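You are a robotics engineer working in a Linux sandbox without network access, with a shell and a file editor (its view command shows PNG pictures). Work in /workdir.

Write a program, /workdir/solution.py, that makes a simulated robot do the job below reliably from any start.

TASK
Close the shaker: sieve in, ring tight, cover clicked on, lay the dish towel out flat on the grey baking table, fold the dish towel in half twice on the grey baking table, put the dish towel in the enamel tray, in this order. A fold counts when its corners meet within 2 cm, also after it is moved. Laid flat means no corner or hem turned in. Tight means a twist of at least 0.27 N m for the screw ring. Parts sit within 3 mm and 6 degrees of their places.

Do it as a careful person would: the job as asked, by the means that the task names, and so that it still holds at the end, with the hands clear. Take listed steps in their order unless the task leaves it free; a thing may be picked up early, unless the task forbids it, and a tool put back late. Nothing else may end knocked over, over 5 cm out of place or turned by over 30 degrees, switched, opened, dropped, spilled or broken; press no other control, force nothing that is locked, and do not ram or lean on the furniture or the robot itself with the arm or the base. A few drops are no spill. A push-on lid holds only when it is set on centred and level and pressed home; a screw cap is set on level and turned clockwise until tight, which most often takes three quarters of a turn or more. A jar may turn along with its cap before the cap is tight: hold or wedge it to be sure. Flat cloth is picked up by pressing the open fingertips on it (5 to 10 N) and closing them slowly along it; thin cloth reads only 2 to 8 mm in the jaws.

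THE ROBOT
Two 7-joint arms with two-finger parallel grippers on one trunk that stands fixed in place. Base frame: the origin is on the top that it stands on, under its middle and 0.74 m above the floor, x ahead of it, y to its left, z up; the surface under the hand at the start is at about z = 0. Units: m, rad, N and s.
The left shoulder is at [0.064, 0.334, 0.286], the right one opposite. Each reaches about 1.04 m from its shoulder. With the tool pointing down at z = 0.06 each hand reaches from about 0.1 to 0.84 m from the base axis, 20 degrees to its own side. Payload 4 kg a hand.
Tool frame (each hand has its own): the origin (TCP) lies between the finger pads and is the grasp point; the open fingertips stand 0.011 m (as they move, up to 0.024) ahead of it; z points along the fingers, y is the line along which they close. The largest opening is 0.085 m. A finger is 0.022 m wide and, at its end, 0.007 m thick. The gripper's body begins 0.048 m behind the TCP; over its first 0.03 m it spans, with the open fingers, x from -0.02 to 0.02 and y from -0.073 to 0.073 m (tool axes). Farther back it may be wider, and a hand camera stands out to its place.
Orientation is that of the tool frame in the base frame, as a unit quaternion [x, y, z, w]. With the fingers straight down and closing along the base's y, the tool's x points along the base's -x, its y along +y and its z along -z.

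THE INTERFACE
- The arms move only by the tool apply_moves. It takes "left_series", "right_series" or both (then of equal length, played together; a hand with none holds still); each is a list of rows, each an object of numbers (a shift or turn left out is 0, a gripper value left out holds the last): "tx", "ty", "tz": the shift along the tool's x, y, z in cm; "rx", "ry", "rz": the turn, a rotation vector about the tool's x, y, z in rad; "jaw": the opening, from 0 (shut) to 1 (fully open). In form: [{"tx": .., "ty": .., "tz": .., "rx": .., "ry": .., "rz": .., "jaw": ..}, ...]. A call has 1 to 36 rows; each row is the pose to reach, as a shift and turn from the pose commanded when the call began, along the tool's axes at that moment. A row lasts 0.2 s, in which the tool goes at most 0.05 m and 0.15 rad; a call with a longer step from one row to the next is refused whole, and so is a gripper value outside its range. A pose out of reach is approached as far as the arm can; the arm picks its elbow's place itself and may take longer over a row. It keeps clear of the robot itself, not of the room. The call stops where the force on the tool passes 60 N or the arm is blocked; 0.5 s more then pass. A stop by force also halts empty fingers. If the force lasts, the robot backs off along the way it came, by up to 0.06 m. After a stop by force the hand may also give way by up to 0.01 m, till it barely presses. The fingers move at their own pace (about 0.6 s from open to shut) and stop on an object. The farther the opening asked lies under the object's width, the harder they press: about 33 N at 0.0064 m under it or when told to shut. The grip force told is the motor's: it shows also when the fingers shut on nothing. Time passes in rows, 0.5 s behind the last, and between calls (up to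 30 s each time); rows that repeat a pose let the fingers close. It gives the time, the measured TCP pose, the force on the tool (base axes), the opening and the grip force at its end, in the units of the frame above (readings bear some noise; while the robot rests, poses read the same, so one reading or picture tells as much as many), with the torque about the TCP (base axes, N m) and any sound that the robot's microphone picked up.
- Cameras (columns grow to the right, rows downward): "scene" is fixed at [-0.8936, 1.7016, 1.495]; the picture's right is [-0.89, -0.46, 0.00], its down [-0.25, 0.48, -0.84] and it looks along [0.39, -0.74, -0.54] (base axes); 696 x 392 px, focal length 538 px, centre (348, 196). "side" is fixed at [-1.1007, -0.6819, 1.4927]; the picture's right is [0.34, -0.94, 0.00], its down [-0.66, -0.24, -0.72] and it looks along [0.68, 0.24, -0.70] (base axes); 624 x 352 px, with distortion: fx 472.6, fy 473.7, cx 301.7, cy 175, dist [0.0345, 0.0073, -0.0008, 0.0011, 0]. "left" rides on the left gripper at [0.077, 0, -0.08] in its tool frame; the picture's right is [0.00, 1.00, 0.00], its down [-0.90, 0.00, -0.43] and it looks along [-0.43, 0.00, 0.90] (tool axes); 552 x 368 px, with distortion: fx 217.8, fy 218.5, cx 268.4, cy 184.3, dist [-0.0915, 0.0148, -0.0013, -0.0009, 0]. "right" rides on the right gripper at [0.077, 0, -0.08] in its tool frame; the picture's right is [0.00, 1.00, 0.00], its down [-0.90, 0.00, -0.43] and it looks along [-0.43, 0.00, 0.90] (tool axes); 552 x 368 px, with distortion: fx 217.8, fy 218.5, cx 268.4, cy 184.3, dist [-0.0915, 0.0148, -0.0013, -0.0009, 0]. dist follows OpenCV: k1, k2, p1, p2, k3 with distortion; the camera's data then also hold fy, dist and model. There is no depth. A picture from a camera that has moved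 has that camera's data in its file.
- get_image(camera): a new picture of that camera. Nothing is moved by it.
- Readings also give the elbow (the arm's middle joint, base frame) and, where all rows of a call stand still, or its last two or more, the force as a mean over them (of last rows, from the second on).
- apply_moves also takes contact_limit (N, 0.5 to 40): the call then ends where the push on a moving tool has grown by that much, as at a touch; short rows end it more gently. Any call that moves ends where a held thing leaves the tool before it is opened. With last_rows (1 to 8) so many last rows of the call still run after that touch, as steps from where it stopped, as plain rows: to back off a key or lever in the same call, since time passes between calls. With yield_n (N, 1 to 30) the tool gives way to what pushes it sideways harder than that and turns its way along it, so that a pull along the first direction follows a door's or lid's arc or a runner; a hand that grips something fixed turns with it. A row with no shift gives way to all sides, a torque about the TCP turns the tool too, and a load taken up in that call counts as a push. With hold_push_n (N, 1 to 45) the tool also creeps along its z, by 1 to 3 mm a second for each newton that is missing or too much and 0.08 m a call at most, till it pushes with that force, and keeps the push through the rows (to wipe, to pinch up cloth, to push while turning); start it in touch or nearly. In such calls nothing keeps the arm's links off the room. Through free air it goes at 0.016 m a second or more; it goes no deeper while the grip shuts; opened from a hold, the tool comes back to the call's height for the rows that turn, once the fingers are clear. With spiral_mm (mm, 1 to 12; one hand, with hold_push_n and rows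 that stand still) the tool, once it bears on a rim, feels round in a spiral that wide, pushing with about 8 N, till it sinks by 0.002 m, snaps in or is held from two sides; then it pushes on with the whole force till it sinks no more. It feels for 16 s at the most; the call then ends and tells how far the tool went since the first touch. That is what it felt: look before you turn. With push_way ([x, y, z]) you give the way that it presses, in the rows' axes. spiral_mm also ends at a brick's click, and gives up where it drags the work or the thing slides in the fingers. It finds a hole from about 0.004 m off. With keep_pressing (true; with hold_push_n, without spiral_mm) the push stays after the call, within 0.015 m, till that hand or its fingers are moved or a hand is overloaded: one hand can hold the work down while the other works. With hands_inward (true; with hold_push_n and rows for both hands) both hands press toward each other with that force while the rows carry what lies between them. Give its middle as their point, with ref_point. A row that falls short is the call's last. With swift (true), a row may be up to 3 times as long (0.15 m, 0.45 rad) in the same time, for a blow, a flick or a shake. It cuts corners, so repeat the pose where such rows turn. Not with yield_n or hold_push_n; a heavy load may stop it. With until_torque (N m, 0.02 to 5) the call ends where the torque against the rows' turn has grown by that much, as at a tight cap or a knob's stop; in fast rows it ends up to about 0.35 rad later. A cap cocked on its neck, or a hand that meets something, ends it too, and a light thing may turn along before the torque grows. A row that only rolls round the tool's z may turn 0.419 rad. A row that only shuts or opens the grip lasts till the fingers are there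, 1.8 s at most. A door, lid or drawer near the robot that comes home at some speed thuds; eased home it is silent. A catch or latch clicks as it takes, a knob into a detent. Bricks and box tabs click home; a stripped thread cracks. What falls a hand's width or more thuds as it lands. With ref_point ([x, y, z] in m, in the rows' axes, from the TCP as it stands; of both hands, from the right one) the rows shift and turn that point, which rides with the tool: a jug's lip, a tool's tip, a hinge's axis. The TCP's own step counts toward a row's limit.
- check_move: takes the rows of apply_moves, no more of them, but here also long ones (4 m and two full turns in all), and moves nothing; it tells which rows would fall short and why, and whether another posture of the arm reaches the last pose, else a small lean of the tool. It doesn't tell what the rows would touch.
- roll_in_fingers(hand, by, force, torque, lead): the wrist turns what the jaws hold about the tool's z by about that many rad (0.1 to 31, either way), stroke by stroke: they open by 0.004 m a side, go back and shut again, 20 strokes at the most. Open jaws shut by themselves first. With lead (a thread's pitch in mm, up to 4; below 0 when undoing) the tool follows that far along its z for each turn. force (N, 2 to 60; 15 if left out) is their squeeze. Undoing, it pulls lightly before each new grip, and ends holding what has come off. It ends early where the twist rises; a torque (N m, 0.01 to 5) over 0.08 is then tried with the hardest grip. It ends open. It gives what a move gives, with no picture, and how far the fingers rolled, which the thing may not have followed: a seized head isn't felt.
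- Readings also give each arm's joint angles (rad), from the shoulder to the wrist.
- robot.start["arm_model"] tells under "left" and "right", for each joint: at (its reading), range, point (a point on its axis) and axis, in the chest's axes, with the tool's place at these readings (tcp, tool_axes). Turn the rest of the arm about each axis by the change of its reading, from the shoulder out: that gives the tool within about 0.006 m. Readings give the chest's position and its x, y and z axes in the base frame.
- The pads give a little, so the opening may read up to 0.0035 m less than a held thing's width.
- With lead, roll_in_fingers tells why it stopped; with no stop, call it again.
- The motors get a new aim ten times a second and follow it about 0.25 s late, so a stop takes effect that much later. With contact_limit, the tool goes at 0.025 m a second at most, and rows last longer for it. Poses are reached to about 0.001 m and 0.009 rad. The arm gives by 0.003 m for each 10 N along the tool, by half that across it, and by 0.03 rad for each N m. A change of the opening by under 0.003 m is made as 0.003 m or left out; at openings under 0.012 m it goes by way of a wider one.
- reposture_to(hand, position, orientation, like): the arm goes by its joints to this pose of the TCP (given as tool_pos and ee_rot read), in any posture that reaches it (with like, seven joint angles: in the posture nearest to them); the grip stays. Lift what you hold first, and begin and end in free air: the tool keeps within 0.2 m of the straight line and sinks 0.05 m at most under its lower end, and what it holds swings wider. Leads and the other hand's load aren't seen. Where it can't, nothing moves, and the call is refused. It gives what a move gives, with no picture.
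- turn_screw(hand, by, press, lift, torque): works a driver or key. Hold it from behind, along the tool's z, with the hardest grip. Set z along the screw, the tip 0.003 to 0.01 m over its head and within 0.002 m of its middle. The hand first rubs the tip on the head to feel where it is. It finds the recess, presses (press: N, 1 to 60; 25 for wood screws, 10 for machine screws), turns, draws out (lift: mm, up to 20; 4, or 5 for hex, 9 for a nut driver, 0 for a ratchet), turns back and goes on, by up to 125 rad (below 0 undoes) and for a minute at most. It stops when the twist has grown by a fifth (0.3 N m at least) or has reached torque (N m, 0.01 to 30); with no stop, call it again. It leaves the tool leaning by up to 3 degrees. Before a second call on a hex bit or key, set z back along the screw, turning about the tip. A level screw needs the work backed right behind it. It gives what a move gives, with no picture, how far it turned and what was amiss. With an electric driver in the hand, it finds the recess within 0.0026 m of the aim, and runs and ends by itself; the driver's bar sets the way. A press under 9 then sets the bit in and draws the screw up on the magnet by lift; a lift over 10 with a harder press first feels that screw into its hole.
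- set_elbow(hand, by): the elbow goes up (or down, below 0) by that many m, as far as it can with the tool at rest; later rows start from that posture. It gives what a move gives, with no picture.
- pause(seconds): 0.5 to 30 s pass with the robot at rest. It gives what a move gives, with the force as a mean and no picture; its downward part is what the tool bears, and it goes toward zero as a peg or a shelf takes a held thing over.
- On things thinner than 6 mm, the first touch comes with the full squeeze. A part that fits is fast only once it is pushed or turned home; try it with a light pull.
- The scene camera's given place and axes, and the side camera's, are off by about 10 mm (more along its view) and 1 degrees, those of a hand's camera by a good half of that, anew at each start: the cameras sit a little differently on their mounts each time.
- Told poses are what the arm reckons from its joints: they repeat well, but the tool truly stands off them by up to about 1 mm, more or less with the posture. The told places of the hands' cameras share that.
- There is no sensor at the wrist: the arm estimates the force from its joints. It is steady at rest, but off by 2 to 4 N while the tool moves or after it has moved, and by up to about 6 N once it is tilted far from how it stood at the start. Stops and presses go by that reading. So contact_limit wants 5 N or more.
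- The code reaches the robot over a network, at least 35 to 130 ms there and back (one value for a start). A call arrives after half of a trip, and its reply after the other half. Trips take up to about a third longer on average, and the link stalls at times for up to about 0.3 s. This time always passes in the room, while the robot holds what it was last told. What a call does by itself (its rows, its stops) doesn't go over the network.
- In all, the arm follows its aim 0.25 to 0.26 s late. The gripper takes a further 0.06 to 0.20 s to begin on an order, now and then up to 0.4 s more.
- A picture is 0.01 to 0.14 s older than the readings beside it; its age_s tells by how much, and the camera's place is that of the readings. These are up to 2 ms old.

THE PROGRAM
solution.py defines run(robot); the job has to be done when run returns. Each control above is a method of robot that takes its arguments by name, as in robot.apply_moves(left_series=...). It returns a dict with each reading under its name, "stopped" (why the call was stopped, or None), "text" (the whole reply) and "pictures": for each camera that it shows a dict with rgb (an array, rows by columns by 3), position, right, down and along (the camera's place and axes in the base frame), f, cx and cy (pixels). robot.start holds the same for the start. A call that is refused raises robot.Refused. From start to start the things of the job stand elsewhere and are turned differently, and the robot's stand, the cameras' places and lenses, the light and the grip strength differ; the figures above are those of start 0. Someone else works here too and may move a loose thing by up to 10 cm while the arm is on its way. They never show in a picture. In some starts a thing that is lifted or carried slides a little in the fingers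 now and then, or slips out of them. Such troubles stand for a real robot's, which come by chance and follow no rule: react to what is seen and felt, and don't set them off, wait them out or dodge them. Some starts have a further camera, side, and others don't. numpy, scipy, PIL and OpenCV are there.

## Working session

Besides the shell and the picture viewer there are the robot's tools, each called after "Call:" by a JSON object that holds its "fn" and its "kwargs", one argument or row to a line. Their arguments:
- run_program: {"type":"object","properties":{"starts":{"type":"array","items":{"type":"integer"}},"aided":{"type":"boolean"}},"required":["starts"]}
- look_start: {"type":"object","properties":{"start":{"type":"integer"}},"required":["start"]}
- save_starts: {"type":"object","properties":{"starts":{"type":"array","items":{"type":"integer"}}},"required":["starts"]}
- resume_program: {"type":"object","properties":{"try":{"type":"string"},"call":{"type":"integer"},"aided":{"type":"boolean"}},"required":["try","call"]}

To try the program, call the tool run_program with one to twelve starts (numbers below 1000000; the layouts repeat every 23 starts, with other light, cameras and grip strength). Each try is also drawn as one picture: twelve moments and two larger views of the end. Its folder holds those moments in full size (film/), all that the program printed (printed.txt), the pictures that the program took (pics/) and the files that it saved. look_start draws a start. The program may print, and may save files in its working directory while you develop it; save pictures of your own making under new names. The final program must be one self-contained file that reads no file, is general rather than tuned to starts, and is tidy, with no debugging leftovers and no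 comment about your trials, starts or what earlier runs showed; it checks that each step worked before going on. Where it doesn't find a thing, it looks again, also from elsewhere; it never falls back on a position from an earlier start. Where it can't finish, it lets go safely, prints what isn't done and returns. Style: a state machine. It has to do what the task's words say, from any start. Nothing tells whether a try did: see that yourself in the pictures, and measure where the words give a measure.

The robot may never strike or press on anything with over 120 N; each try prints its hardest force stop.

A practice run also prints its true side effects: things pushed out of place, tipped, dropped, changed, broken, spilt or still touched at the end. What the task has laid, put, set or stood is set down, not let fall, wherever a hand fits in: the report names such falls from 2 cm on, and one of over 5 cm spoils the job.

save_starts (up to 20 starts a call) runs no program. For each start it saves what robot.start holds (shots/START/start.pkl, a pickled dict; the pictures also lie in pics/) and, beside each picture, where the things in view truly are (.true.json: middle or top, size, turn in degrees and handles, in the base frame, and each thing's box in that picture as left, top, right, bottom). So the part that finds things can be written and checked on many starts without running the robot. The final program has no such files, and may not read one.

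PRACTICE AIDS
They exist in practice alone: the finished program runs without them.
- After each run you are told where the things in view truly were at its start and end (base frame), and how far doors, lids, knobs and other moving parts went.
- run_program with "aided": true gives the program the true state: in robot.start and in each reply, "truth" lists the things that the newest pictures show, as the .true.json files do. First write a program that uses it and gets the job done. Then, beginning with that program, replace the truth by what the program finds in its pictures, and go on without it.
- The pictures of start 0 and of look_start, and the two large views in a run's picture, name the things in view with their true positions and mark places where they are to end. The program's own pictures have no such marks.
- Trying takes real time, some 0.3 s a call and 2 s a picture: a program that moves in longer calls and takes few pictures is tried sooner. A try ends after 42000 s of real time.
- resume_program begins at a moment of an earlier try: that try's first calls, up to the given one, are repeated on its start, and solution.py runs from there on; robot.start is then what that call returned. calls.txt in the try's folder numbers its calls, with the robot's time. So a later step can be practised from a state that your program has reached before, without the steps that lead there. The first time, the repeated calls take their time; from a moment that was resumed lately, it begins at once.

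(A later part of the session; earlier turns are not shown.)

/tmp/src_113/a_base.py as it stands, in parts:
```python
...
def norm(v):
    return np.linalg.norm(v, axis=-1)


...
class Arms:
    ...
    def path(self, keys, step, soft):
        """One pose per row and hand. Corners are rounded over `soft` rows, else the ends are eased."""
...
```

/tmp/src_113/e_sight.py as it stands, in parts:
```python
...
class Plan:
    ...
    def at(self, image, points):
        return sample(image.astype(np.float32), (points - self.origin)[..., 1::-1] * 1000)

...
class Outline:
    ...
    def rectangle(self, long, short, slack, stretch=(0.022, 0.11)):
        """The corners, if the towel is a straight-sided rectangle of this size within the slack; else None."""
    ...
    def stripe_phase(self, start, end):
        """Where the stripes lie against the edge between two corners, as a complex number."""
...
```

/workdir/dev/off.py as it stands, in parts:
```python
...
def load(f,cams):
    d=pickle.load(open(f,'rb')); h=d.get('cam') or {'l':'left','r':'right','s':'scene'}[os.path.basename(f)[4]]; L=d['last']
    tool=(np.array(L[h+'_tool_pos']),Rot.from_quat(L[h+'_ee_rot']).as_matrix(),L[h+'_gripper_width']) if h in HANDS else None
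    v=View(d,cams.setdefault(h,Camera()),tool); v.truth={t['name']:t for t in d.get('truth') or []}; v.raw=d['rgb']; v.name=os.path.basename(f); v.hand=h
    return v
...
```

```bash
cd /workdir; ls runs/010_start0 runs/009_start0 runs/011_start0; head -c 2500 runs/010_start0/log.txt runs/010_start0/printed.txt; echo; tail -25 runs/009_start0/solution.py | cut -c1-200; tail -12 runs/011_start0/solution.py | cut -c1-200
```

```text
runs/009_start0:
calls.txt
film.png
log.txt
p001s.pkl
p001s.png
p004llaid.pkl
p004llaid.png
p005rlaid.pkl
p005rlaid.png
p007lopen.pkl
p007lopen.png
p008ropen.pkl
p008ropen.png
p010lfree.pkl
p010lfree.png
p011rfree.pkl
p011rfree.png
p013rtop.pkl
p013rtop.png
p014ltop.pkl
p014ltop.png
printed.txt
solution.py

runs/010_start0:
calls.txt
film.png
log.txt
p001s.pkl
p001s.png
p003serr.pkl
p003serr.png
printed.txt
solution.py

runs/011_start0:
calls.txt
film.png
log.txt
p001s.pkl
p001s.png
p004l1shut.pkl
p004l1shut.png
p005r1shut.pkl
p005r1shut.png
p007serr.pkl
p007serr.png
printed.txt
solution.py
==> runs/010_start0/log.txt <==
1 pic p001s {'top_z': 0.013, 'own_corners': [[0.627, -0.261, 0.001], [0.637, 0.233, 0.001], [0.301, 0.244, 0.001], [0.291, -0.233, 0.013]], 'lies_open': 1.0}
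2 go t=104.6(20) l [0.584, 0.217, 0.132] F[0.4, 0.3, 0.1] w0.0403 g0 r [0.58, -0.236, 0.129] F[-0.7, -0.2, -0.1] w0.0403 g0
    | left hand out of reach, approached as far as the arm can: row 18 (row 18: joint 7 at its end (1 is at the shoulder); short by 0.004 m and 0.052 rad)
[0.836, 1.422, 1.902, 1.463, -1.449, 1.909, -3.056] [0.176, 0.688, -0.005, 1.464, 0.01, 0.993, 0.452]
3 pic p003serr {'top_z': 0.013, 'own_corners': [[0.627, -0.261, 0.001], [0.637, 0.233, 0.001], [0.301, 0.244, 0.001], [0.291, -0.233, 0.013]], 'lies_open': 1.0}

==> runs/010_start0/printed.txt <==
Traceback (most recent call last):
  File "solution.py", line 142, in run
    b.fold({'left':c[1]-e*0.018,'right':c[0]+e*0.018},d,0.336,tag='1')
    ~~~~~~^^^^^^^^^^^^^^^^^^^^^^^^^^^^^^^^^^^^^^^^^^^^^^^^^^^^^^^^^^^^
  File "solution.py", line 132, in fold
    b.go({h:A(P[h]+d*inset+Z*0.08,R[h],w/0.085) for h in P},{h:A(P[h]+d*inset+Z*(tip_ahead(w)+0.004)) for h in P})
    ~~~~^^^^^^^^^^^^^^^^^^^^^^^^^^^^^^^^^^^^^^^^^^^^^^^^^^^^^^^^^^^^^^^^^^^^^^^^^^^^^^^^^^^^^^^^^^^^^^^^^^^^^^^^^^
  File "solution.py", line 104, in go
    s.say(res['left_joint angles'],res['right_joint angles']); s.pic('scene','err'); raise RuntimeError('stopped')
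                                                                                     ^^^^^^^^^^^^^^^^^^^^^^^^^^^^^
RuntimeError: stopped

        return res
    def pic(s, cam, name=''):
        res=s.take(s.r.get_image(camera=cam)); name='p%03d%s%s'%(s.n,cam[0],name)
        d=dict(res['pictures'][cam])
        d['last']={k:v for k,v in s.last.items() if k not in('pictures',)}; d['truth']=res.get('truth')
        pickle.dump(d,open(name+'.pkl','wb')); cv2.imwrite(name+'.png',d['rgb'][:,:,::-1])
        tw=s.thing('dish towel') if s.truth else None
        s.say(s.n,'pic',name,tw and {k:v for k,v in tw.items() if k not in('name','box','corners','centre')})
        return d
    def pinch(b,w=0.04,push=7,n=2,bias=0,via=True,**spots):
        S={h:(np.array(v[0])[:2],down(natyaw(h,v[0],v[1],bias*SG[h]))) for h,v in spots.items()}
        b.go({h:A([*xy,0.09],R,w/0.085) for h,(xy,R) in S.items()},{h:A([*xy,tip_ahead(w)+0.005],R) for h,(xy,R) in S.items()})
        b.raw(**{h+'_series':[{}]*2+[{'jaw':w/0.085*(1-i/n)} for i in range(1,n+1)] for h in S},hold_push_n=push)
def run(robot):
    b=Bot(robot); b.pic('scene')
    S=0.212; y0=0.0
    b.go({h:A([0.645,y0+SG[h]*S,0.36],inward(h,0.5)) for h in SG})
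    b.go({h:A([0.645,y0+SG[h]*S,0.32]) for h in SG},{h:A([0.55,y0+SG[h]*S,0.19]) for h in SG},{h:A([0.38,y0+SG[h]*S,0.06],inward(h,0.1)) for h in SG},{h:A([0.33,y0+SG[h]*S,0.032],inward(h,0.0)) for h 
    b.pic('left','laid'); b.pic('right','laid')
    b.go({h:A(jaw=0.3) for h in SG},{h:A() for h in SG})
    b.pic('left','open'); b.pic('right','open')
    b.go({h:A([0.325,y0+SG[h]*(S+0.005),0.09]) for h in SG})
    b.pic('left','free'); b.pic('right','free')
    b.go({h:A([0.48,SG[h]*0.22,0.25],inward(h,0.0),1) for h in SG})
    b.pic('right','top'); b.pic('left','top')
        b.go({h:tip(h,D-reach-0.04,0.05,tilt) for h in P},{h:tip(h,D-reach,0.014,tilt) for h in P}); snap('end')
        b.go({h:A(jaw=0.25) for h in P},{h:A() for h in P}); snap('open')
        b.go({h:A(b.pose(h)[0]+d*0.03+Z*0.015) for h in P},{h:A(b.pose(h)[0]+d*0.04+Z*0.08) for h in P}); snap('free')
def run(robot):
    b=Bot(robot); b.pic('scene'); c=b.corners()[:,:2]
    e=unit(c[1]-c[0]); d=np.array([-e[1],e[0]])
    b.fold({'left':c[1]-e*0.018,'right':c[0]+e*0.018},d,0.336,tag='1')
    b.go({'left':A([0.42,0.36,0.25],inward('left',0.0),1),'right':A([0.40,-0.1,0.25],inward('right',0.0),1)})
    b.pic('right','top'); b.pic('left','top'); c=b.corners()[:,:2]
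    b.go({'left':A([0.42,0.50,0.25])})
    b.fold({'right':(c[1]+c[2])/2-d*0.082},-e,0.494,apex=0.17,tag='2',bias=0)
    b.go({'right':A([0.40,-0.2,0.25],inward('right',0.0),1)}); b.pic('right','top')
```

```bash
cd /workdir; for d in 012 013 014 015 016 017 018 019 020 021 022; do f=$(ls -d runs/${d}_* | head -1); echo "=== $f"; tail -7 $f/solution.py | grep -E "fold|pinch|def " | cut -c1-170; grep -E "pic p[0-9]+r" $f/log.txt | sed -E "s/.*pic (p[0-9a-z]+) .*own_corners': (\[\[.*\]\]).*/\1 \2/; s/0\.0*//g" | cut -c1-120 | tail -8; done
```

```text
=== runs/012_start0
=== runs/013_start0
p006rshut [[629, -237, 1], [646, 225, 1], [305, 245, 1], [298, -239, 12]]
=== runs/014_start0
p005rnear [[621, -258, 1], [637, 224, 1], [305, 247, 1], [307, -239, 12]]
p008rshut [[617, -25, 1], [636, 223, 1], [306, 247, 1], [309, -24, 12]]
p011rapex [[476, -25, 1], [461, 22, 9], [306, 247, 1], [306, -239, 12]]
p014rend [[336, -25, 12], [323, 233, 5], [303, 248, 1], [294, -24, 11]]
p017ropen [[339, -254, 4], [323, 232, 4], [303, 248, 1], [292, -238, 11]]
p020rfree [[331, -252, 5], [323, 232, 4], [303, 248, 1], [291, -238, 11]]
p023rtop [[331, -252, 5], [323, 232, 4], [303, 248, 1], [291, -238, 11]]
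=== runs/015_start0
p005rshut [[609, -265, 1], [622, 232, 1], [323, 249, 1], [312, -239, 12]]
p008rapex [[576, -256, 38], [588, 238, 4], [583, 245, 42], [559, -241, 42]]
p011rend [[523, -256, 2], [519, 24, 1], [51, 246, 1], [501, -235, 1]]
p015rtop [[523, -256, 1], [52, 239, 1], [511, 246, 1], [501, -235, 1]]
p018rshut [[516, -241, 4], [511, 227, 1], [502, 239, 1], [496, -222, 1]]
p020rapex [[434, -21, 26], [403, 6, 39], [375, 38, 1], [421, -54, 1]]
p024rend [[467, -87, 1], [394, -42, 15], [35, 2, 1], [42, -111, 1]]
p027rtop [[467, -86, 1], [394, -41, 14], [35, 2, 1], [42, -111, 1]]
=== runs/016_start0
    def at(p,a): return {h:A(np.array(p)+rz(a)@(G[h]-mid)*0.98,down(yaw+a,PT[h]),0) for h in G}
p005rshut [[526, -219, 4], [525, 2, 1], [517, 208, 1], [506, -199, 1]]
p008rhalf [[528, -146, 4], [53, 136, 1], [521, 145, 1], [507, -128, 1]]
p011rapex [[558, 103, 64], [544, 96, 71], [545, 98, 6], [55, 64, 57]]
p015rend [[548, 102, 1], [513, 107, 1], [533, 98, 1], [54, 7, 1]]
p019rtop [[548, 101, 1], [514, 107, 1], [533, 98, 1], [541, 7, 1]]
=== runs/017_start0
    def at(*p): return {h:A(np.array(p)+(G[h]-mid)*0.99,None,0) for h in G}
p007rgrip [[548, 101, 1], [514, 107, 1], [533, 98, 1], [541, 7, 1]]
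p009rmoved [[548, 101, 1], [514, 107, 1], [533, 98, 1], [541, 7, 1]]
p013rdown [[548, 101, 1], [514, 107, 1], [533, 98, 1], [541, 7, 1]]
p016rshut [[523, 101, 1], [49, 111, 2], [511, 103, 1], [521, 74, 1]]
p019rapex [[447, 111, 56], [443, 99, 52], [443, 76, 22], [443, 89, 51]]
p024rend [[554, -123, 5], [543, -148, 5], [572, -165, 8], [57, -151, 5]]
p027ropen [[556, -123, 5], [545, -148, 5], [573, -165, 7], [571, -151, 5]]
p030rtop [[556, -123, 5], [545, -148, 5], [573, -165, 7], [571, -151, 5]]
=== runs/018_start0
    b.go({h:A(b.pose(h)[0]+[0.012,0,0.05]) for h in SG},{'left':A([0.36,0.12,0.2],inward('left',0),1),'right':A([0.36,-0.14,0.2],down(1.5*PI,0.2),1)}); b.snap('top2'); b.
p007rshut1 [[63, -237, 1], [635, 193, 1], [291, 208, 1], [285, -226, 8]]
p010rapex1 [[599, 163, 27], [598, 149, 33], [621, -191, 46], [647, -168, 48]]
p013rend1 [[54, 178, 1], [509, 146, 1], [54, -181, 1], [545, -16, 8]]
p017rtop1 [[539, 178, 1], [508, 146, 1], [54, -181, 1], [545, -16, 8]]
p021rshut2 [[561, 148, 1], [523, 124, 1], [551, -158, 1], [555, -136, 8]]
p024rapex2 [[308, 69, 41], [311, 49, 42], [298, 52, 3], [31, 51, 6]]
p028rend2 [[262, 6, 1], [261, 58, 1], [267, 35, 1], [313, 34, 1]]
p032rtop2 [[262, 61, 1], [26, 58, 1], [266, 35, 1], [312, 34, 1]]
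=== runs/019_start0
    b.go({h:A(b.pose(h)[0]+[-0.012,0,0.05]) for h in SG},{'left':A([0.42,0.2,0.18],inward('left',0.3),1),'right':A([0.42,-0.06,0.18],down(1.5*PI,0.3),1)}); b.snap('top2')
p005rshut1 [[611, -262, 1], [619, 234, 1], [338, 254, 1], [313, -234, 12]]
p008rapex1 [[304, -246, 23], [309, 246, 26], [273, 256, 44], [279, -23, 3]]
p011rend1 [[408, -248, 1], [412, 249, 2], [419, 259, 3], [405, -228, 13]]
p015rtop1 [[408, -248, 1], [411, 248, 2], [418, 258, 3], [405, -228, 13]]
p019rshut2 [[409, -221, 1], [416, 226, 2], [421, 234, 4], [407, -2, 13]]
p022rapex2 [[647, -6, 2], [638, -65, 5], [631, -81, 16], [66, -91, 54]]
p025rend2 [[566, -73, 3], [56, -75, 1], [535, -99, 1], [519, -101, 11]]
p029rtop2 [[566, -72, 3], [56, -75, 1], [535, -99, 1], [519, -101, 11]]
=== runs/020_start0
    b.go({h:A(b.pose(h)[0]+[-0.012,0,0.05]) for h in SG},{'left':A([0.42,0.2,0.18],inward('left',0.3),1),'right':A([0.42,-0.06,0.18],down(1.5*PI,0.3),1)}); b.snap('top2')
p008rshut2 [[41, -221, 1], [415, 225, 2], [418, 231, 4], [407, -201, 13]]
p011rlow2 [[41, -222, 1], [415, 222, 2], [418, 228, 4], [407, -201, 13]]
p014rapex2 [[674, 12, 1], [601, 39, 1], [638, -75, 21], [667, -69, 49]]
p017rend2 [[597, 2, 1], [526, 48, 1], [54, -87, 1], [529, -81, 13]]
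p021rtop2 [[598, 2, 1], [526, 48, 1], [54, -87, 1], [529, -81, 14]]
=== runs/021_start0
    b.go({h:A(b.pose(h)[0]+[-0.03,0,0.05]) for h in SG},{'left':A([0.42,0.2,0.18],inward('left',0.3),1),'right':A([0.42,-0.06,0.18],down(1.5*PI,0.3),1)}); b.snap('top2');
p003ropen [[409, -221, 1], [416, 226, 2], [421, 233, 3], [406, -2, 13]]
p006rshut2 [[384, -191, 1], [395, 197, 2], [394, 2, 3], [383, -158, 14]]
p009rapex2 [[645, -94, 38], [635, -95, 31], [627, -109, 4], [673, -86, 71]]
p012rend2 [[527, -116, 5], [531, -114, 1], [51, -127, 1], [495, -119, 16]]
p016rtop2 [[528, -117, 5], [532, -114, 1], [511, -128, 1], [496, -12, 16]]
=== runs/022_start0
```

```bash
cd /workdir; cat > dev/layers.py <<'E'
"per second fold: each layer's corner against the right fingertips at the apex and landed; stack order T Ti Bi B"
import sys,re,pickle,glob,numpy as np
from scipy.spatial.transform import Rotation as Rot
def cs(l): return np.array([[int(v) for v in p.split()] for p in re.findall(r'\(([-\d ]+)\)',l)])
for d in sys.argv[1:]:
    L=open(d+'/log.txt').read().split('\n'); order=None; on=False
    for i,l in enumerate(L):
        if l.startswith('GAPS') and '(' in l: c=cs(l); tag=l.split()[1]
        if l.startswith('STATE first fold'):
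            fr=np.argmax(c@(1,-1,0)); fl=np.argmax(c@(1,1,0)); nl=np.argmax(c@(-1,1,0)); nr=np.argmax(c@(-1,-1,0)); order=[fr,fl,nl,nr]; flat=c[order,2]
        if l.startswith('CENTRED') and order: on=True; print(d[5:],'order',''.join(map(str,order)),'flat z',flat,'half',c[order][:,:2].tolist())
        if l.startswith('STATE') and not l.startswith('STATE second'): on=False
        if on and l.startswith('GAPS') and tag in('apex','landed'):
            n=int([x for x in L[i-3:i] if x[:1].isdigit()][-1].split()[0])
            f=sorted(glob.glob(d+'/p*r.pkl')); f=[x for x in f if n<=int(x[-8:-5])<=n+2][0]
            p=pickle.load(open(f,'rb'))['last']; R=Rot.from_quat(p['right_ee_rot']).as_matrix()
            tip=(np.array(p['right_tool_pos'])+R[:,2]*0.024)*1000
            r=c[order]-tip
            print('   %-6s w %.1f'%(tag,p['right_gripper_width']*1000),'len',np.round(np.linalg.norm(r,axis=1)).astype(int),'x',np.round(r[:,0]).astype(int),'y',np.round(r[:,1]).astype(int),'z',c[order,2])
E
python3 dev/layers.py runs/113_start20* runs/111_start2*
```

```text
113_start200 order 0123 flat z [5 4 6 1] half [[623, -104], [623, -100], [282, -92], [281, -97]]
   apex   w 3.1 len [146 158 160 154] x [22  9 20 20] y [33 15 14 10] z [41 24 23 29]
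   landed w 3.6 len [148 158 163 149] x [ 7 -9  2  7] y [148 158 163 149] z [18 12  5  1]
113_start201 order 3210 flat z [1 1 6 3] half [[625, -102], [624, -93], [283, -98], [283, -99]]
   apex   w 2.2 len [154 156 146 152] x [19 21 14 23] y [ 30   4   4 -19] z [31 27 36 32]
   landed w 3.0 len [156 156 147 145] x [12  8  4 11] y [155 156 147 144] z [9 8 5 1]
113_start202 order 3210 flat z [6 5 1 1] half [[620, -101], [618, -97], [280, -95], [276, -103]]
   apex   w 4.0 len [153 156 154 159] x [16 17 15 30] y [ 31  -2  -8 -17] z [33 27 29 27]
   landed w 4.0 len [155 158 156 148] x [ 5  2 -1 12] y [154 157 155 147] z [10  5  1  2]
113_start204 order 0123 flat z [5 2 4 1] half [[622, -103], [626, -104], [285, -95], [283, -96]]
113_start205 order 3210 flat z [1 1 1 1] half [[621, -102], [623, -100], [286, -86], [285, -96]]
   apex   w 3.6 len [157 165 160 153] x [15 22 15 17] y [21 18  3  3] z [25 18 21 28]
   landed w 3.6 len [158 165 163 145] x [3 8 3 9] y [158 165 163 145] z [9 8 3 1]
113_start206 order 0123 flat z [1 3 3 1] half [[619, -101], [621, -100], [282, -96], [282, -93]]
   apex   w 3.5 len [153 154 158 153] x [22 23 10  8] y [ 10   4  -2 -19] z [32 31 26 32]
   landed w 3.2 len [155 153 155 147] x [  1   4 -11 -10] y [155 153 154 146] z [12 12  2  1]
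113_start207 order 0123 flat z [11  9  9  1] half [[619, -100], [609, -84], [281, -87], [281, -98]]
   apex   w 4.0 len [151 151 163 158] x [19  9 17 24] y [ 26  -7 -11  -9] z [35 32 21 27]
   landed w 4.0 len [151 162 161 152] x [ 4  4  6 12] y [151 162 161 152] z [18  6  5  4]
113_start209 order 3210 flat z [5 2 9 1] half [[625, -100], [618, -97], [276, -93], [282, -100]]
   apex   w 2.8 len [154 151 181 156] x [18 26  1 30] y [ 31   2 -28 -17] z [32 33  3 30]
   landed w 2.8 len [155 153 144 145] x [  7   5 -49  12] y [155 153 136 145] z [12  3  4  1]
113_start209 order 2301 flat z [4 1 1 7] half [[619, -100], [621, -98], [277, -88], [279, -96]]
   apex   w 5.2 len [153 158 157 149] x [18 18  2 -2] y [ 20  12   2 -31] z [30 24 23 34]
   landed w 4.4 len [154 159 157 127] x [  3   0 -18 -26] y [154 159 155 124] z [7 3 1 1]
111_start200 order 3210 flat z [3 2 4 3] half [[622, -102], [622, -103], [278, -99], [280, -97]]
111_start201 order 0123 flat z [1 1 8 1] half [[613, -107], [625, -103], [281, -90], [270, -93]]
   apex   w 3.0 len [139 193 237 138] x [  39  -71 -111   22] y [   3   49 -118  -14] z [41  1  1 39]
   landed w 3.0 len [142 290 167 138] x [  31 -143 -145   14] y [138 252  84 137] z [2 1 1 4]
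111_start202 order 3210 flat z [6 2 5 1] half [[619, -99], [621, -99], [282, -94], [278, -98]]
   apex   w 3.2 len [136 148 167 140] x [15 31 -8 25] y [ 37 -13  -3 -20] z [44 30  7 37]
   landed w 3.6 len [132 151 169 130] x [ 18  17 -25  12] y [131 150 167 129] z [7 3 7 1]
111_start202 order 0123 flat z [11  5 12  1] half [[608, -98], [613, -96], [274, -81], [279, -92]]
   apex   w 4.0 len [132 153 136 129] x [15  5 19 22] y [32 12  6  5] z [47 22 40 47]
   landed w 4.0 len [134 154 133 130] x [10 -3 14 21] y [134 154 133 129] z [19  6  7  7]
111_start204 order 3210 flat z [12  1  3  1] half [[616, -101], [612, -102], [290, -79], [276, -98]]
111_start205 order 3210 flat z [ 7  1  1 10] half [[621, -100], [619, -98], [280, -92], [283, -97]]
   apex   w 4.0 len [154 160 157 156] x [ 6 12 12 20] y [ 28   1  -9 -21] z [29 21 24 27]
   landed w 4.0 len [158 161 158 150] x [-1 -3  0  7] y [158 161 158 150] z [17  9  1  1]
111_start206 order 0123 flat z [1 1 3 5] half [[624, -104], [626, -102], [285, -92], [280, -98]]
   apex   w 3.5 len [154 162 165 157] x [11  1  3  6] y [ 23  22   4 -26] z [29 21 16 27]
   landed w 3.2 len [155 167 164 119] x [ -4 -14 -16 -35] y [155 166 163 113] z [ 8 10  1  1]
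111_start207 order 0123 flat z [5 8 9 1] half [[615, -101], [606, -83], [280, -90], [274, -94]]
   apex   w 3.6 len [136 150 160 138] x [34  9 11 27] y [ 17 -15 -19 -11] z [43 25 15 39]
   landed w 3.6 len [138 161 160 135] x [23 -3 -1 17] y [136 161 160 134] z [13  2  1  5]
111_start208 order 0123 flat z [3 5 1 1] half [[623, -102], [627, -101], [287, -92], [282, -96]]
111_start209 order 0123 flat z [10  3  2  1] half [[620, -101], [622, -102], [277, -94], [281, -99]]
111_start209 order 0123 flat z [10  1  1  1] half [[619, -104], [624, -104], [283, -92], [278, -94]]
   apex   w 3.6 len [138 155 141 129] x [19 18 36 32] y [40 12 -7 -4] z [45 22 40 51]
   landed w 3.6 len [137 155 141 125] x [12  1 19 24] y [137 155 140 123] z [16  1  2  8]
111_start210 order 0123 flat z [1 1 6 1] half [[621, -101], [619, -100], [279, -95], [275, -100]]
   apex   w 4.6 len [153 159 162 162] x [11  2 -2  9] y [10 16 -6 -7] z [27 21 18 18]
   landed w 3.8 len [155 165 161 156] x [ -8 -12 -21 -11] y [155 164 159 155] z [10 12  3  2]
111_start211 order 0123 flat z [5 1 2 4] half [[620, -103], [619, -97], [279, -94], [277, -96]]
   apex   w 3.5 len [141 164 145 135] x [22  2 29 29] y [ 22   3  -6 -26] z [37 10 32 45]
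   landed w 4.1 len [141 167 145 113] x [ 12 -13  14   4] y [140 166 144 112] z [13  7  2  1]
```

```bash
cd /workdir; cat > dev/seq.py <<'E'
import sys,re
AB={'untangle':'U','inspect':'i','spread':'S','inspect corners':'','smooth':'M','square up':'Q','first fold':'F1','inspect half':'','second fold':'F2','find tray':'','inspect quarter':'iq','put away':'TOW','inspect tray':'it','turn to towel':'','look round':'look','sieve':'sieve','ring':'ring','cover':'cover'}
for d in sys.argv[1:]:
    out=[]
    for l in open(d+'/log.txt'):
        m=re.match(r'STATE (.*) call \d+ t ([\d.]+)',l)
        if m and AB.get(m.group(1),m.group(1)) not in('','i'): out.append('%s@%d'%(AB.get(m.group(1),m.group(1)),float(m.group(2))))
        if l.startswith('FAILED'): out.append('[!%s]'%l[7:].strip().replace('fingers did not get the right layers','layers').replace('the ','')[:48])
    print(d[5:],' '.join(out))
E
python3 dev/seq.py runs/113_start2* runs/111_start2*
```

```text
113_start200 U@17 U@88 S@133 M@171 S@218 M@241 Q@305 F1@320 F2@347 iq@381 TOW@391 it@407
113_start201 U@17 U@92 S@168 M@210 Q@255 Q@271 S@288 M@317 S@363 M@389 F1@438 F2@475 iq@513 TOW@524 it@540
113_start202 U@27 S@114 S@151 M@181 S@235 M@269 F1@317 F2@343 iq@380 TOW@390 it@409
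113_start204 U@17 S@93 S@136 M@173 Q@202 F1@217 F2@244 [!second fold right layers (2.6 mm)] [!inspect half corners do not meet] U@278 S@347 S@381 [!spread left layers (0.0 mm)] S@401 [!spread left layers (0.0 mm)] S@419 S@458
113_start205 U@16 [!untangle left hand would come too near furniture] U@70 S@153 S@186 M@221 Q@264 F1@279 F2@304 iq@335 TOW@345 it@360
113_start206 U@17 S@89 S@116 S@147 M@176 S@236 M@263 Q@319 F1@334 F2@361 iq@395 TOW@404 it@419
113_start207 U@16 S@66 S@104 M@141 S@189 M@215 F1@247 F2@279 iq@311 [!inspect quarter corners do not meet] U@321 [!untangle a pose was out of reach] U@370 S@441
113_start208 U@17 S@92 [!spread right layers (0.0 mm)] U@115 [!untangle towel could not be pinched up] U@138 [!untangle left hand would come too near furniture] U@167 S@253 S@288 [!spread right layers (0.0 mm)] S@309 S@345 S@375 M@400 S@449
113_start209 U@17 S@93 M@125 Q@179 Q@195 F1@211 F2@239 iq@271 [!inspect quarter corners do not meet] U@279 S@350 M@391 Q@450 F1@465 F2@493 iq@529 TOW@539 it@554
113_start210 U@17 U@88 U@164 U@230 U@301 S@345 M@382 S@421 [!spread right layers (1.0 mm)] M@441
111_start200 U@17 [!untangle left hand would come too near furniture] U@78 S@145 M@183 S@221 M@254 Q@296 Q@311 F1@327 F2@357 [!second fold layers] [!inspect half corners do not meet] U@388 S@460 S@497 S@533 M@558 [!smooth towel's corner is not in view]
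111_start201 U@17 S@133 S@175 M@212 S@253 M@279 Q@314 F1@330 F2@366 iq@411 [!inspect quarter corners do not meet] U@420 S@492 S@537 [!spread layers] S@565
111_start202 U@27 S@103 M@139 Q@170 Q@186 F1@202 F2@237 iq@282 [!inspect quarter corners do not meet] U@291 S@370 S@405 S@433 M@467 Q@493 F1@510 F2@538 iq@584 TOW@595 it@616
111_start203 [!turn to towel reposture_to was refused: it found] [!turn to towel reposture_to was refused: it found] [!turn to towel reposture_to was refused: it found]
111_start204 U@17 S@92 M@134 S@173 M@199 Q@281 F1@297 F2@323 [!second fold layers] [!inspect half corners do not meet] U@372 U@501 [!untangle a pose was out of reach] [!letting go a pose was out of reach] [!letting go a pose was out of reach] [!letting go a pose was out of reach] U@555
111_start205 U@66 S@137 S@171 M@203 S@249 M@278 Q@321 F1@338 F2@365 iq@408 TOW@418 it@433
111_start206 U@17 S@93 S@128 S@158 S@191 S@216 M@244 Q@290 Q@306 Q@321 F1@337 F2@363 iq@405 TOW@415 it@430
111_start207 U@16 [!untangle stopped in row 18 (left hand): held thi] U@67 S@113 M@149 S@195 M@225 S@277 M@312 F1@357 F2@391 iq@435 [!inspect quarter corners do not meet] U@445 S@521 [!spread layers] S@546
111_start208 U@17 S@91 S@129 M@161 S@202 M@236 S@276 M@311 F1@354 F2@382 [!second fold layers] [!inspect half corners do not meet] U@429 S@546 [!spread layers]
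111_start209 U@17 S@94 M@132 Q@168 F1@184 F2@210 [!second fold layers] [!inspect half corners do not meet] U@254 S@325 M@360 S@442 M@473 Q@491 F1@507 F2@539 iq@585 TOW@596 it@612
111_start210 U@17 S@89 M@126 S@202 [!spread layers] S@224 M@257 Q@291 F1@307 F2@333 iq@373 TOW@383 it@404
111_start211 U@16 S@101 S@132 S@171 M@210 S@254 M@280 Q@332 F1@349 F2@381 iq@428 [!inspect quarter corners do not meet] U@438 S@512 M@547
```

```bash
cd /workdir; for s in 208 210; do echo == $s; grep -E "^(STATE (spread|smooth|untangle|square)|CORNER|BEND|WIPE|FAILED)" runs/113_start$s/log.txt | cut -c1-130 | sed 's/CORNER //; s/STATE //'; done
```

```text
== 208
untangle call 3 t 17.8
spread call 46 t 92.2
FAILED spread the right fingers did not get the right layers (0.0 mm)
untangle call 60 t 115.5
FAILED untangle the towel could not be pinched up
untangle call 79 t 138.0
FAILED untangle the left hand would come too near the furniture
untangle call 99 t 167.5
spread call 152 t 253.5
spread call 172 t 288.4
FAILED spread the right fingers did not get the right layers (0.0 mm)
spread call 186 t 309.6
spread call 205 t 345.6
spread call 224 t 375.4
smooth call 242 t 400.7
left [657, 260] reach [0, 1] lack 4.8 height -1 true ('c2', 'd', 2, 'z', 1)
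right [658, -229] reach [-4, -13] lack 15.0 height 12 true ('c3', 'd', 20, 'z', 21)
BEND {'right': 0.0016}
right [658, -229] reach [0, -3] lack 4.3 height 4 true ('c3', 'd', 5, 'z', 8)
left [312, 249] reach [-13, -16] lack 25.0 height 2 true ('c1', 'd', 20, 'z', 1)
right [327, -237] reach [0, 1] lack 6.8 height -1 true ('c0', 'd', -3, 'z', 1)
BEND {'left': 0.0024}
left [312, 249] reach [-1, -8] lack 29.2 height 7 true ('c1', 'd', 19, 'z', 1)
WIPE left
left [312, 249] reach [11, 1] lack 30.2 height 10 true ('c1', 'd', 19, 'z', 1)
spread call 285 t 449.1
== 210
untangle call 3 t 17.0
untangle call 46 t 88.1
untangle call 86 t 164.4
untangle call 125 t 230.4
untangle call 164 t 301.4
spread call 191 t 345.5
smooth call 210 t 382.2
left [666, 243] reach [-6, -8] lack 13.2 height 3 true ('c1', 'd', 13, 'z', 10)
right [681, -244] reach [-2, -2] lack 5.5 height 0 true ('c0', 'd', -2, 'z', 3)
BEND {'left': 0.001}
left [666, 243] reach [-2, -1] lack 3.0 height -1 true ('c1', 'd', 2, 'z', 2)
left [327, 234] reach [5, -3] lack 7.0 height 9 true ('c2', 'd', 4, 'z', 14)
right [347, -251] reach [-22, -22] lack 28.5 height 1 true ('c3', 'd', 48, 'z', 2)
BEND {'right': 0.0}
right [347, -251] reach [-16, -17] lack 31.2 height 2 true ('c3', 'd', 42, 'z', 3)
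spread call 244 t 421.2
FAILED spread the right fingers did not get the right layers (1.0 mm)
smooth call 258 t 441.1
left [680, 249] reach [-10, -13] lack 13.0 height 5 true ('c1', 'd', 14, 'z', 9)
right [688, -243] reach [-1, -3] lack 6.5 height 2 true ('c0', 'd', 1, 'z', 5)
BEND {'left': 0.0018}
left [680, 249] reach [-14, -17] lack 15.0 height 4 true ('c1', 'd', 18, 'z', 10)
WIPE left
left [680, 249] reach [0, -4] lack 4.2 height 6 true ('c1', 'd', 5, 'z', 8)
WIPE right
left [336, 236] reach [6, -2] lack 7.5 height 9 true ('c2', 'd', 3, 'z', 14)
right [358, -251] reach [-21, -21] lack 28.8 height 0 true ('c3', 'd', 45, 'z', 2)
BEND {'right': 0.0}
right [358, -251] reach [-20, -20] lack 30.3 height 0 true ('c3', 'd', 45, 'z', 3)
```

```bash
cd /workdir; for r in 113_start205 113_start208 111_start200 113_start207; do grep -B7 -m2 -E "^FAILED untangle (the left hand would|a pose was)" runs/$r/log.txt | cut -c1-210; echo; done; ls runs/113_start210/*map.png | head -30 | tr '\n' ' '; grep -E "^(STATE|tail|hem|first)" runs/113_start210/log.txt | head -50 | cut -c1-150
```

```text
21 apply t=48.9(6) l [0.5627, 0.0646, 0.0248] F[-2.0, 0.3, 1.5] w0.0422 g0
22 apply t=51.6(26) l [0.5644, 0.064, 0.0252] F[-1.4, -0.2, 10.5] w0.0017 g38
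GAPS shut (479 -383 5) (517 27 18) (563 66 1) (439 -269 1) 01:411 32:357 03:120 12:62 02:456 13:306 0.39
24 apply t=52.4(6) l [0.5637, 0.0656, 0.0441] F[-2.4, -1.1, 0.2] w0.0017 g38
25 apply t=53.7(9) r [0.4702, -0.4, 0.0392] F[-1.7, 2.5, -0.2] w0.0396 g0
26 apply t=54.7(6) r [0.4702, -0.4, 0.1002] F[-0.4, 1.6, -0.9] w0.0399 g0
27 apply t=56.6(10) r [0.4707, -0.4506, 0.2496] F[-3.0, 2.2, 0.4] w0.0848 g0
FAILED untangle the left hand would come too near the furniture

82 apply t=147.0(2) l [0.6006, 0.2145, 0.0856] F[0.8, -1.4, 1.8] w0.0424 g0
83 apply t=148.0(1) l [0.6482, 0.2134, 0.0851] F[-0.4, 0.2, 1.8] w0.0424 g0
84 apply t=148.9(2) l [0.6485, 0.2147, 0.0264] F[0.5, 0.4, 2.1] w0.0424 g0
85 apply t=151.2(16) l [0.6497, 0.2141, 0.0266] F[-0.6, -0.8, 8.8] w0.0052 g9
GAPS shut (579 -328 1) (391 117 1) (630 232 18) (506 -159 1) 01:483 32:410 03:184 12:265 02:562 13:299 0.56
87 apply t=152.5(8) l [0.649, 0.2138, 0.0468] F[1.2, 0.9, 1.5] w0.0036 g4
88 apply t=153.3(4) r [0.4696, -0.4497, 0.25] F[-1.9, 1.0, 0.4] w0.0852 g0
FAILED untangle the left hand would come too near the furniture

28 apply t=55.8(7) l [0.5483, 0.116, 0.019] F[0.9, 0.6, -0.4] w0.0701 g0
29 apply t=58.1(23) l [0.5496, 0.1135, 0.0253] F[0.0, 0.4, 8.8] w0.0048 g7
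GAPS shut (467 -387 24) (506 -60 1) (549 117 4) (515 -228 1) 01:330 32:346 03:167 12:182 02:511 13:168 0.34
31 apply t=59.0(7) l [0.5494, 0.1148, 0.045] F[0.9, 0.8, 0.3] w0.0048 g6
32 apply t=60.3(9) r [0.4674, -0.4011, 0.0402] F[-0.2, 2.3, 1.0] w0.0396 g0
33 apply t=61.3(5) r [0.4678, -0.4014, 0.0998] F[-0.5, 0.1, 0.1] w0.0396 g0
34 apply t=63.0(10) r [0.4699, -0.4506, 0.25] F[-0.8, 1.4, -1.4] w0.0847 g0
FAILED untangle the left hand would come too near the furniture

217 apply t=332.1(4) l [0.3128, 0.0447, 0.0259] F[0.9, -0.6, 5.2] w0.0429 g0
218 apply t=334.4(27) l [0.3113, 0.0444, 0.0279] F[1.9, -0.9, 7.5] w0.0053 g6
GAPS shut (524 75 19) (523 87 6) (525 86 5) (531 77 4) 01:17 32:10 03:16 12:2 02:17 13:12 0.26
220 apply t=335.8(14) l [0.3103, 0.0461, 0.0501] F[0.4, -0.6, -0.7] w0.0023 g42
221 apply t=336.6(6) r [0.4704, -0.4501, 0.2493] F[-1.2, -0.2, 1.2] w0.0848 g0
222 apply t=345.9(69) l [0.4649, 0.0304, 0.4875] F[1.0, 0.2, -2.0] w0.0023 g42
    | left hand out of reach, approached as far as the arm can: row 26 (row 26: joint 1, 7 at its end (1 is at the shoulder); short by 0.02 m and 0.035 rad)
FAILED untangle a pose was out of reach

runs/113_start210/p008map.png runs/113_start210/p018map.png runs/113_start210/p030map.png runs/113_start210/p046map.png runs/113_start210/p058map.png runs/113_start210/p070map.png runs/113_start210/p086map.png runs/113_start210/p097map.png runs/113_start210/p109map.png runs/113_start210/p125map.png runs/113_start210/p136map.png runs/113_start210/p148map.png runs/113_start210/p164map.png runs/113_start210/p175map.png runs/113_start210/p191map.png runs/113_start210/p210map.png runs/113_start210/p244map.png runs/113_start210/p258map.png STATE turn to towel call 0 t 0.0
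STATE untangle call 3 t 17.0
first right [0.2782, -0.2408, 0.0] [0.2722, -0.2048, 0.0] [0.8174, 0.576, -0.0] 1.8397
tail [0.376, 0.036, 0.0] 0.8644 length 0.444
tail [0.532, -0.125, 0.0] 2.1004 length 0.5295
STATE inspect call 43 t 85.9
hem [0.425, -0.193, 0.0] [0.677, 0.209, 0.0] len 0.474 straight 0.64 bare 0.03 blunt 0.43 -> 0.14
hem [0.621, -0.31, 0.0] [0.389, 0.067, 0.0] len 0.443 straight 0.37 bare 0.22 blunt 0.05 -> 0.14
STATE untangle call 46 t 88.1
tail [0.538, -0.112, 0.0] 1.8723 length 0.5177
tail [0.538, 0.077, 0.0] 1.5801 length 0.4808
STATE inspect call 83 t 162.2
hem [0.576, -0.259, 0.0] [0.634, 0.217, 0.0] len 0.480 straight -0.36 bare 0.38 blunt 0.09 -> -0.33
hem [0.576, -0.259, 0.0] [0.514, 0.25, 0.0] len 0.513 straight -0.16 bare 0.12 blunt 0.09 -> -0.33
hem [0.576, -0.259, 0.0] [0.484, 0.184, 0.0] len 0.452 straight -0.24 bare 0.25 blunt 0.10 -> -0.44
hem [0.615, -0.262, 0.0] [0.634, 0.217, 0.0] len 0.479 straight -0.40 bare 1.00 blunt 0.00 -> 0.04
hem [0.615, -0.262, 0.0] [0.484, 0.184, 0.0] len 0.465 straight -0.13 bare 0.06 blunt 0.01 -> -0.25
STATE untangle call 86 t 164.4
tail [0.485, -0.108, 0.0] 1.9865 length 0.5064
tail [0.478, 0.095, 0.0] 1.4677 length 0.4966
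STATE inspect call 122 t 228.1
hem [0.592, -0.247, 0.0] [0.35, 0.146, 0.0] len 0.462 straight 0.45 bare 0.38 blunt 0.49 -> -0.02
hem [0.684, -0.162, 0.0] [0.603, 0.313, 0.0] len 0.482 straight 0.05 bare 1.00 blunt 0.28 -> 0.23
hem [0.684, -0.162, 0.0] [0.35, 0.146, 0.0] len 0.454 straight -0.42 bare 0.06 blunt 0.76 -> -1.37
STATE untangle call 125 t 230.4
tail [0.433, -0.107, 0.0] 1.7266 length 0.5103
tail [0.477, 0.116, 0.0] 1.2461 length 0.5166
STATE inspect call 161 t 299.2
hem [0.649, -0.122, 0.0] [0.596, 0.319, 0.0] len 0.444 straight -0.67 bare 0.75 blunt 0.82 -> -1.39
STATE untangle call 164 t 301.4
tail [0.534, 0.168, 0.0] 1.254 length 0.5695
STATE inspect call 188 t 343.2
hem [0.587, -0.285, 0.0] [0.343, 0.12, 0.0] len 0.473 straight 0.96 bare 1.00 blunt 0.01 -> 1.35
hem [0.632, -0.225, 0.0] [0.343, 0.12, 0.0] len 0.450 straight 0.44 bare 0.30 blunt 0.75 -> -0.40
STATE spread call 191 t 345.5
STATE inspect call 206 t 376.5
STATE inspect corners call 210 t 382.2
STATE smooth call 210 t 382.2
STATE inspect call 241 t 418.8
STATE inspect corners call 244 t 421.2
STATE spread call 244 t 421.2
STATE inspect call 254 t 437.0
STATE inspect corners call 258 t 441.1
STATE smooth call 258 t 441.1
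STATE inspect call 306 t 495.7
```

```bash
cd /workdir; cat > dev/load.py <<'E'
"offline: the program's namespace g, and view(pkl)"
import sys,re,pickle,glob,os,numpy as np,cv2
src=''.join(open(f).read() for f in sorted(glob.glob('/workdir/src/[a-z]_*.py')))
src=''.join(l for l in src.splitlines(True) if not l.rstrip().endswith('# DEV'))
g={}; exec(src,g)
def view(f):
    p=pickle.load(open(f,'rb')); cam=g['Camera'](); cam.mount,cam.grey=p['mount'],p['grey']; h=p['cam']; LL=p['last']
    v=g['View'](p,cam,(np.array(LL[h+'_tool_pos']),g['Rot'].from_quat(LL[h+'_ee_rot']).as_matrix(),LL[h+'_gripper_width']))
    t=next((t for t in p['truth'] or [] if t['name']=='dish towel'),None); v.true=t and np.array(t['own_corners']); v.pic=p['rgb']
    return v
def cs(l): return np.array([[int(v) for v in p.split()] for p in re.findall(r'\(([-\d ]+)\)',l)])
E
cat src/b_view.py | sed -n 1,110p
cat > /tmp/tex.py <<'E'
import sys; sys.path.insert(0,'/workdir/dev')
from load import *
ims=[]
for d in ['runs/113_start205','runs/113_start206']:
    L=open(d+'/log.txt').read().split('\n'); i=[k for k,l in enumerate(L) if l.startswith('STATE first fold')][0]
    pics=[l.split()[-1] for l in L[:i] if ' pic ' in l][-2:]
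    vs=[view(f'{d}/{p}.pkl') for p in pics]; c=vs[0].true
    plan=g['Plan'](vs,np.array([0.48,0,0]),(0.25,0.38))
    u,v=np.mgrid[-0.04:1.04:1/490,-0.04:1.04:1/337]
    P=(c[0]*((1-u)*(1-v))[...,None]+c[1]*(u*(1-v))[...,None]+c[2]*(u*v)[...,None]+c[3]*((1-u)*v)[...,None])
    im=plan.at(plan.dye,P); ims.append(im.T)
    for prof,t,n in((im[:,60:-60].mean(1),u[:,0]*490,'long'),(im[60:-60].mean(0),v[0]*337,'short')):
        from scipy.signal import find_peaks
        print(d,n,np.round(t[find_peaks(-cv2.blur(prof,(1,7)).ravel(),prominence=0.1)[0]]).tolist())
    o=g['Outline'](plan); cc=o.rectangle(0.49,0.337,0.03,(0.06,0.28)); ph=np.array([o.stripe_phase(*s) for s in zip(cc,np.roll(cc,-1,axis=0))]); print(np.round(np.angle(ph)%(2*np.pi)/2/np.pi*35,1),c)
cv2.imwrite('/tmp/m.png',np.clip(np.hstack(ims)*250+30,0,255))
E
python3 /tmp/tex.py
```

```text
# ---------------------------------------------------------------- pictures

class Camera:
    """What is learnt about a camera: its offset from the told pose (own axes) and how it renders grey."""

    def __init__(self):
        self.mount, self.grey = np.zeros(6), None


class View:
    """One picture, with its geometry and its colours relative to the grey table."""

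    def __init__(self, picture, camera, tool=None, load=None):
        self.camera, self.tool, self.load = camera, tool, load
        self.told = np.array(picture['position'], float)
        self.told_axes = Rot.from_matrix(np.column_stack([picture[k] for k in ('right', 'down', 'along')])).as_matrix()
        self.focal = vec(picture['f'], picture.get('fy', picture['f']))
        self.centre = vec(picture['cx'], picture['cy'])
        self.dist = np.array(picture.get('dist', np.zeros(5)), float)
        rgb = picture['rgb'].astype(np.float32)
        level = rgb.mean(axis=2)
        bright = (level >= np.median(level)) & (rgb.max(axis=2) < 250)
        if camera.grey is None:
            camera.grey = np.median(rgb[bright] / level[bright, None], axis=0)
        self.rgb = rgb / (camera.grey * np.median(level[bright])).astype(np.float32)
        red, green, blue = cv2.split(cv2.GaussianBlur(self.rgb, (0, 0), 0.6))
        self.level = (red + green + blue) / 3
        self.redness = np.log((red + 0.06) / (green + 0.06))
        self.yellowness = np.log((green + 0.06) / (blue + 0.06))
        self.colour = cv2.merge([self.level, 1.5 * (red - green), 1.5 * (green - blue)])

    @property
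    def place(self):
        return self.told + self.told_axes @ self.camera.mount[:3]

    @property
    def axes(self):
        return self.told_axes @ turned(self.camera.mount[3:])

    def project(self, points):
        local = (points - self.place) @ self.axes
        flat = local[..., :2] / np.maximum(local[..., 2:], 1e-3)
        x, y = np.moveaxis(flat / np.maximum(norm(flat) / 2, 1)[..., None], -1, 0)
        k1, k2, p1, p2, k3 = self.dist
        r2 = x * x + y * y
        scale = 1 + r2 * (k1 + r2 * (k2 + r2 * k3))
        return np.stack([x * scale + 2 * p1 * x * y + p2 * (r2 + 2 * x * x),
                         y * scale + 2 * p2 * x * y + p1 * (r2 + 2 * y * y)], axis=-1) * self.focal + self.centre

    def rays(self, pixels):
        matrix = np.array([[self.focal[0], 0, self.centre[0]], [0, self.focal[1], self.centre[1]], [0, 0, 1]])
        flat = cv2.undistortPoints(np.array(pixels, float).reshape(-1, 1, 2), matrix, self.dist).reshape(-1, 2)
        return unit(np.c_[flat, np.ones(len(flat))] @ self.axes.T)

    def on_plane(self, pixels, height):
        rays = self.rays(pixels)
        return self.place + rays * ((height - self.place[2]) / np.minimum(rays[:, 2:], -1e-3))

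    def clear(self, solids=(), margin=3):
        """1 where the picture is hidden neither by the hand's fingers and load nor by the hull of one of the solids."""
        mask = np.ones(self.level.shape, np.uint8)
        solids = list(solids)
        if self.tool is not None:
            position, axes, width = self.tool
            tip, half = tip_ahead(width), width / 2
            sections = [(0.011, half, half + 0.008, tip), (0.011, half, half + 0.012, tip - 0.036),
                        (0.019, half - 0.006, half + 0.03, tip - 0.042), (0.02, 0, 0.075, -0.055)]
            solids += [] if self.load is None else [position + self.load @ axes.T]
            for side in (-1, 1):
                rims = [[(x * s, y * side, z) for s in (-1, 1) for y in (inner, outer)] for x, inner, outer, z in sections]
                solids += [position + np.array(a + b) @ axes.T for a, b in zip(rims, rims[1:])]
        for solid in solids:
            cv2.fillConvexPoly(mask, cv2.convexHull(np.round(self.project(solid)).astype(np.int32)), 0)
        return cv2.erode(mask, np.ones((2 * margin + 1,) * 2), borderValue=0).astype(np.float32)


def sample(image, pixels):
    """Values of an image at an array of pixel positions of any shape; 0 outside."""
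    flat = pixels.reshape(-1, 2).astype(np.float32)
    grid = np.resize(flat, (-(-len(flat) // 1024), 1024, 2))
    values = cv2.remap(image, grid[..., 0], grid[..., 1], cv2.INTER_LINEAR)
    return values.reshape(-1, *image.shape[2:])[:len(flat)].reshape(pixels.shape[:-1] + image.shape[2:])


def blobs(mask, least=1):
    """The connected parts of a mask, largest first."""
    _, labels, stats, _ = cv2.connectedComponentsWithStats(mask.astype(np.uint8))
    return [labels == i + 1 for i in np.argsort(-stats[1:, cv2.CC_STAT_AREA]) if stats[i + 1, cv2.CC_STAT_AREA] >= least]


def pixels_of(mask):
    return np.argwhere(mask)[:, ::-1].astype(float)


def edge_normals(view, points, along):
    """Pixels of points on a curve, and the curve's normals in the picture (to the right of `along`, seen from above)."""
    pixels = view.project(points)
    tangent = unit(view.project(points + along * 0.0005) - pixels)
    return pixels, np.stack([-tangent[..., 1], tangent[..., 0]], axis=-1)


def nearest_edges(image, pixels, normals, reach):
    """Offset along each normal to the best edge within reach, and its contrast. In a
    one-channel image only edges count that fall along the normal."""
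    steps = np.arange(-reach - 1, reach + 1.01, 0.25)
    profile = sample(image, pixels[:, None] + steps[:, None] * normals[:, None])
    fall = profile[:, :-6] - profile[:, 6:]
    contrast, steps = norm(fall) if fall.ndim == 3 else fall, steps[3:-3]
    peak = np.pad((contrast[:, 1:-1] >= contrast[:, :-2]) & (contrast[:, 1:-1] > contrast[:, 2:]), ((0, 0), (1, 1)))
runs/113_start205 long [33.0, 69.0, 104.0, 140.0, 175.0, 211.0, 246.0, 283.0, 319.0, 355.0, 391.0, 427.0, 462.0]
runs/113_start205 short [30.0, 65.0, 101.0, 137.0, 172.0, 208.0, 244.0, 279.0, 315.0]
[ 8.9 12.6 16.7 19.1] [[ 0.335 -0.252  0.001]
 [ 0.338  0.233  0.001]
 [ 0.674  0.241  0.001]
 [ 0.671 -0.252  0.001]]
runs/113_start206 long [34.0, 70.0, 105.0, 141.0, 176.0, 212.0, 245.0, 276.0, 312.0, 348.0, 385.0, 422.0, 457.0]
runs/113_start206 short [33.0, 69.0, 104.0, 139.0, 175.0, 211.0, 246.0, 282.0, 318.0]
[16.5 12.5 10.3 18.8] [[ 0.685 -0.239  0.001]
 [ 0.655  0.243  0.003]
 [ 0.323  0.236  0.003]
 [ 0.348 -0.254  0.001]][ WARN:0@1.250] global loadsave.cpp:1063 imwrite_ Unsupported depth image for selected encoder is fallbacked to CV_8U.
```

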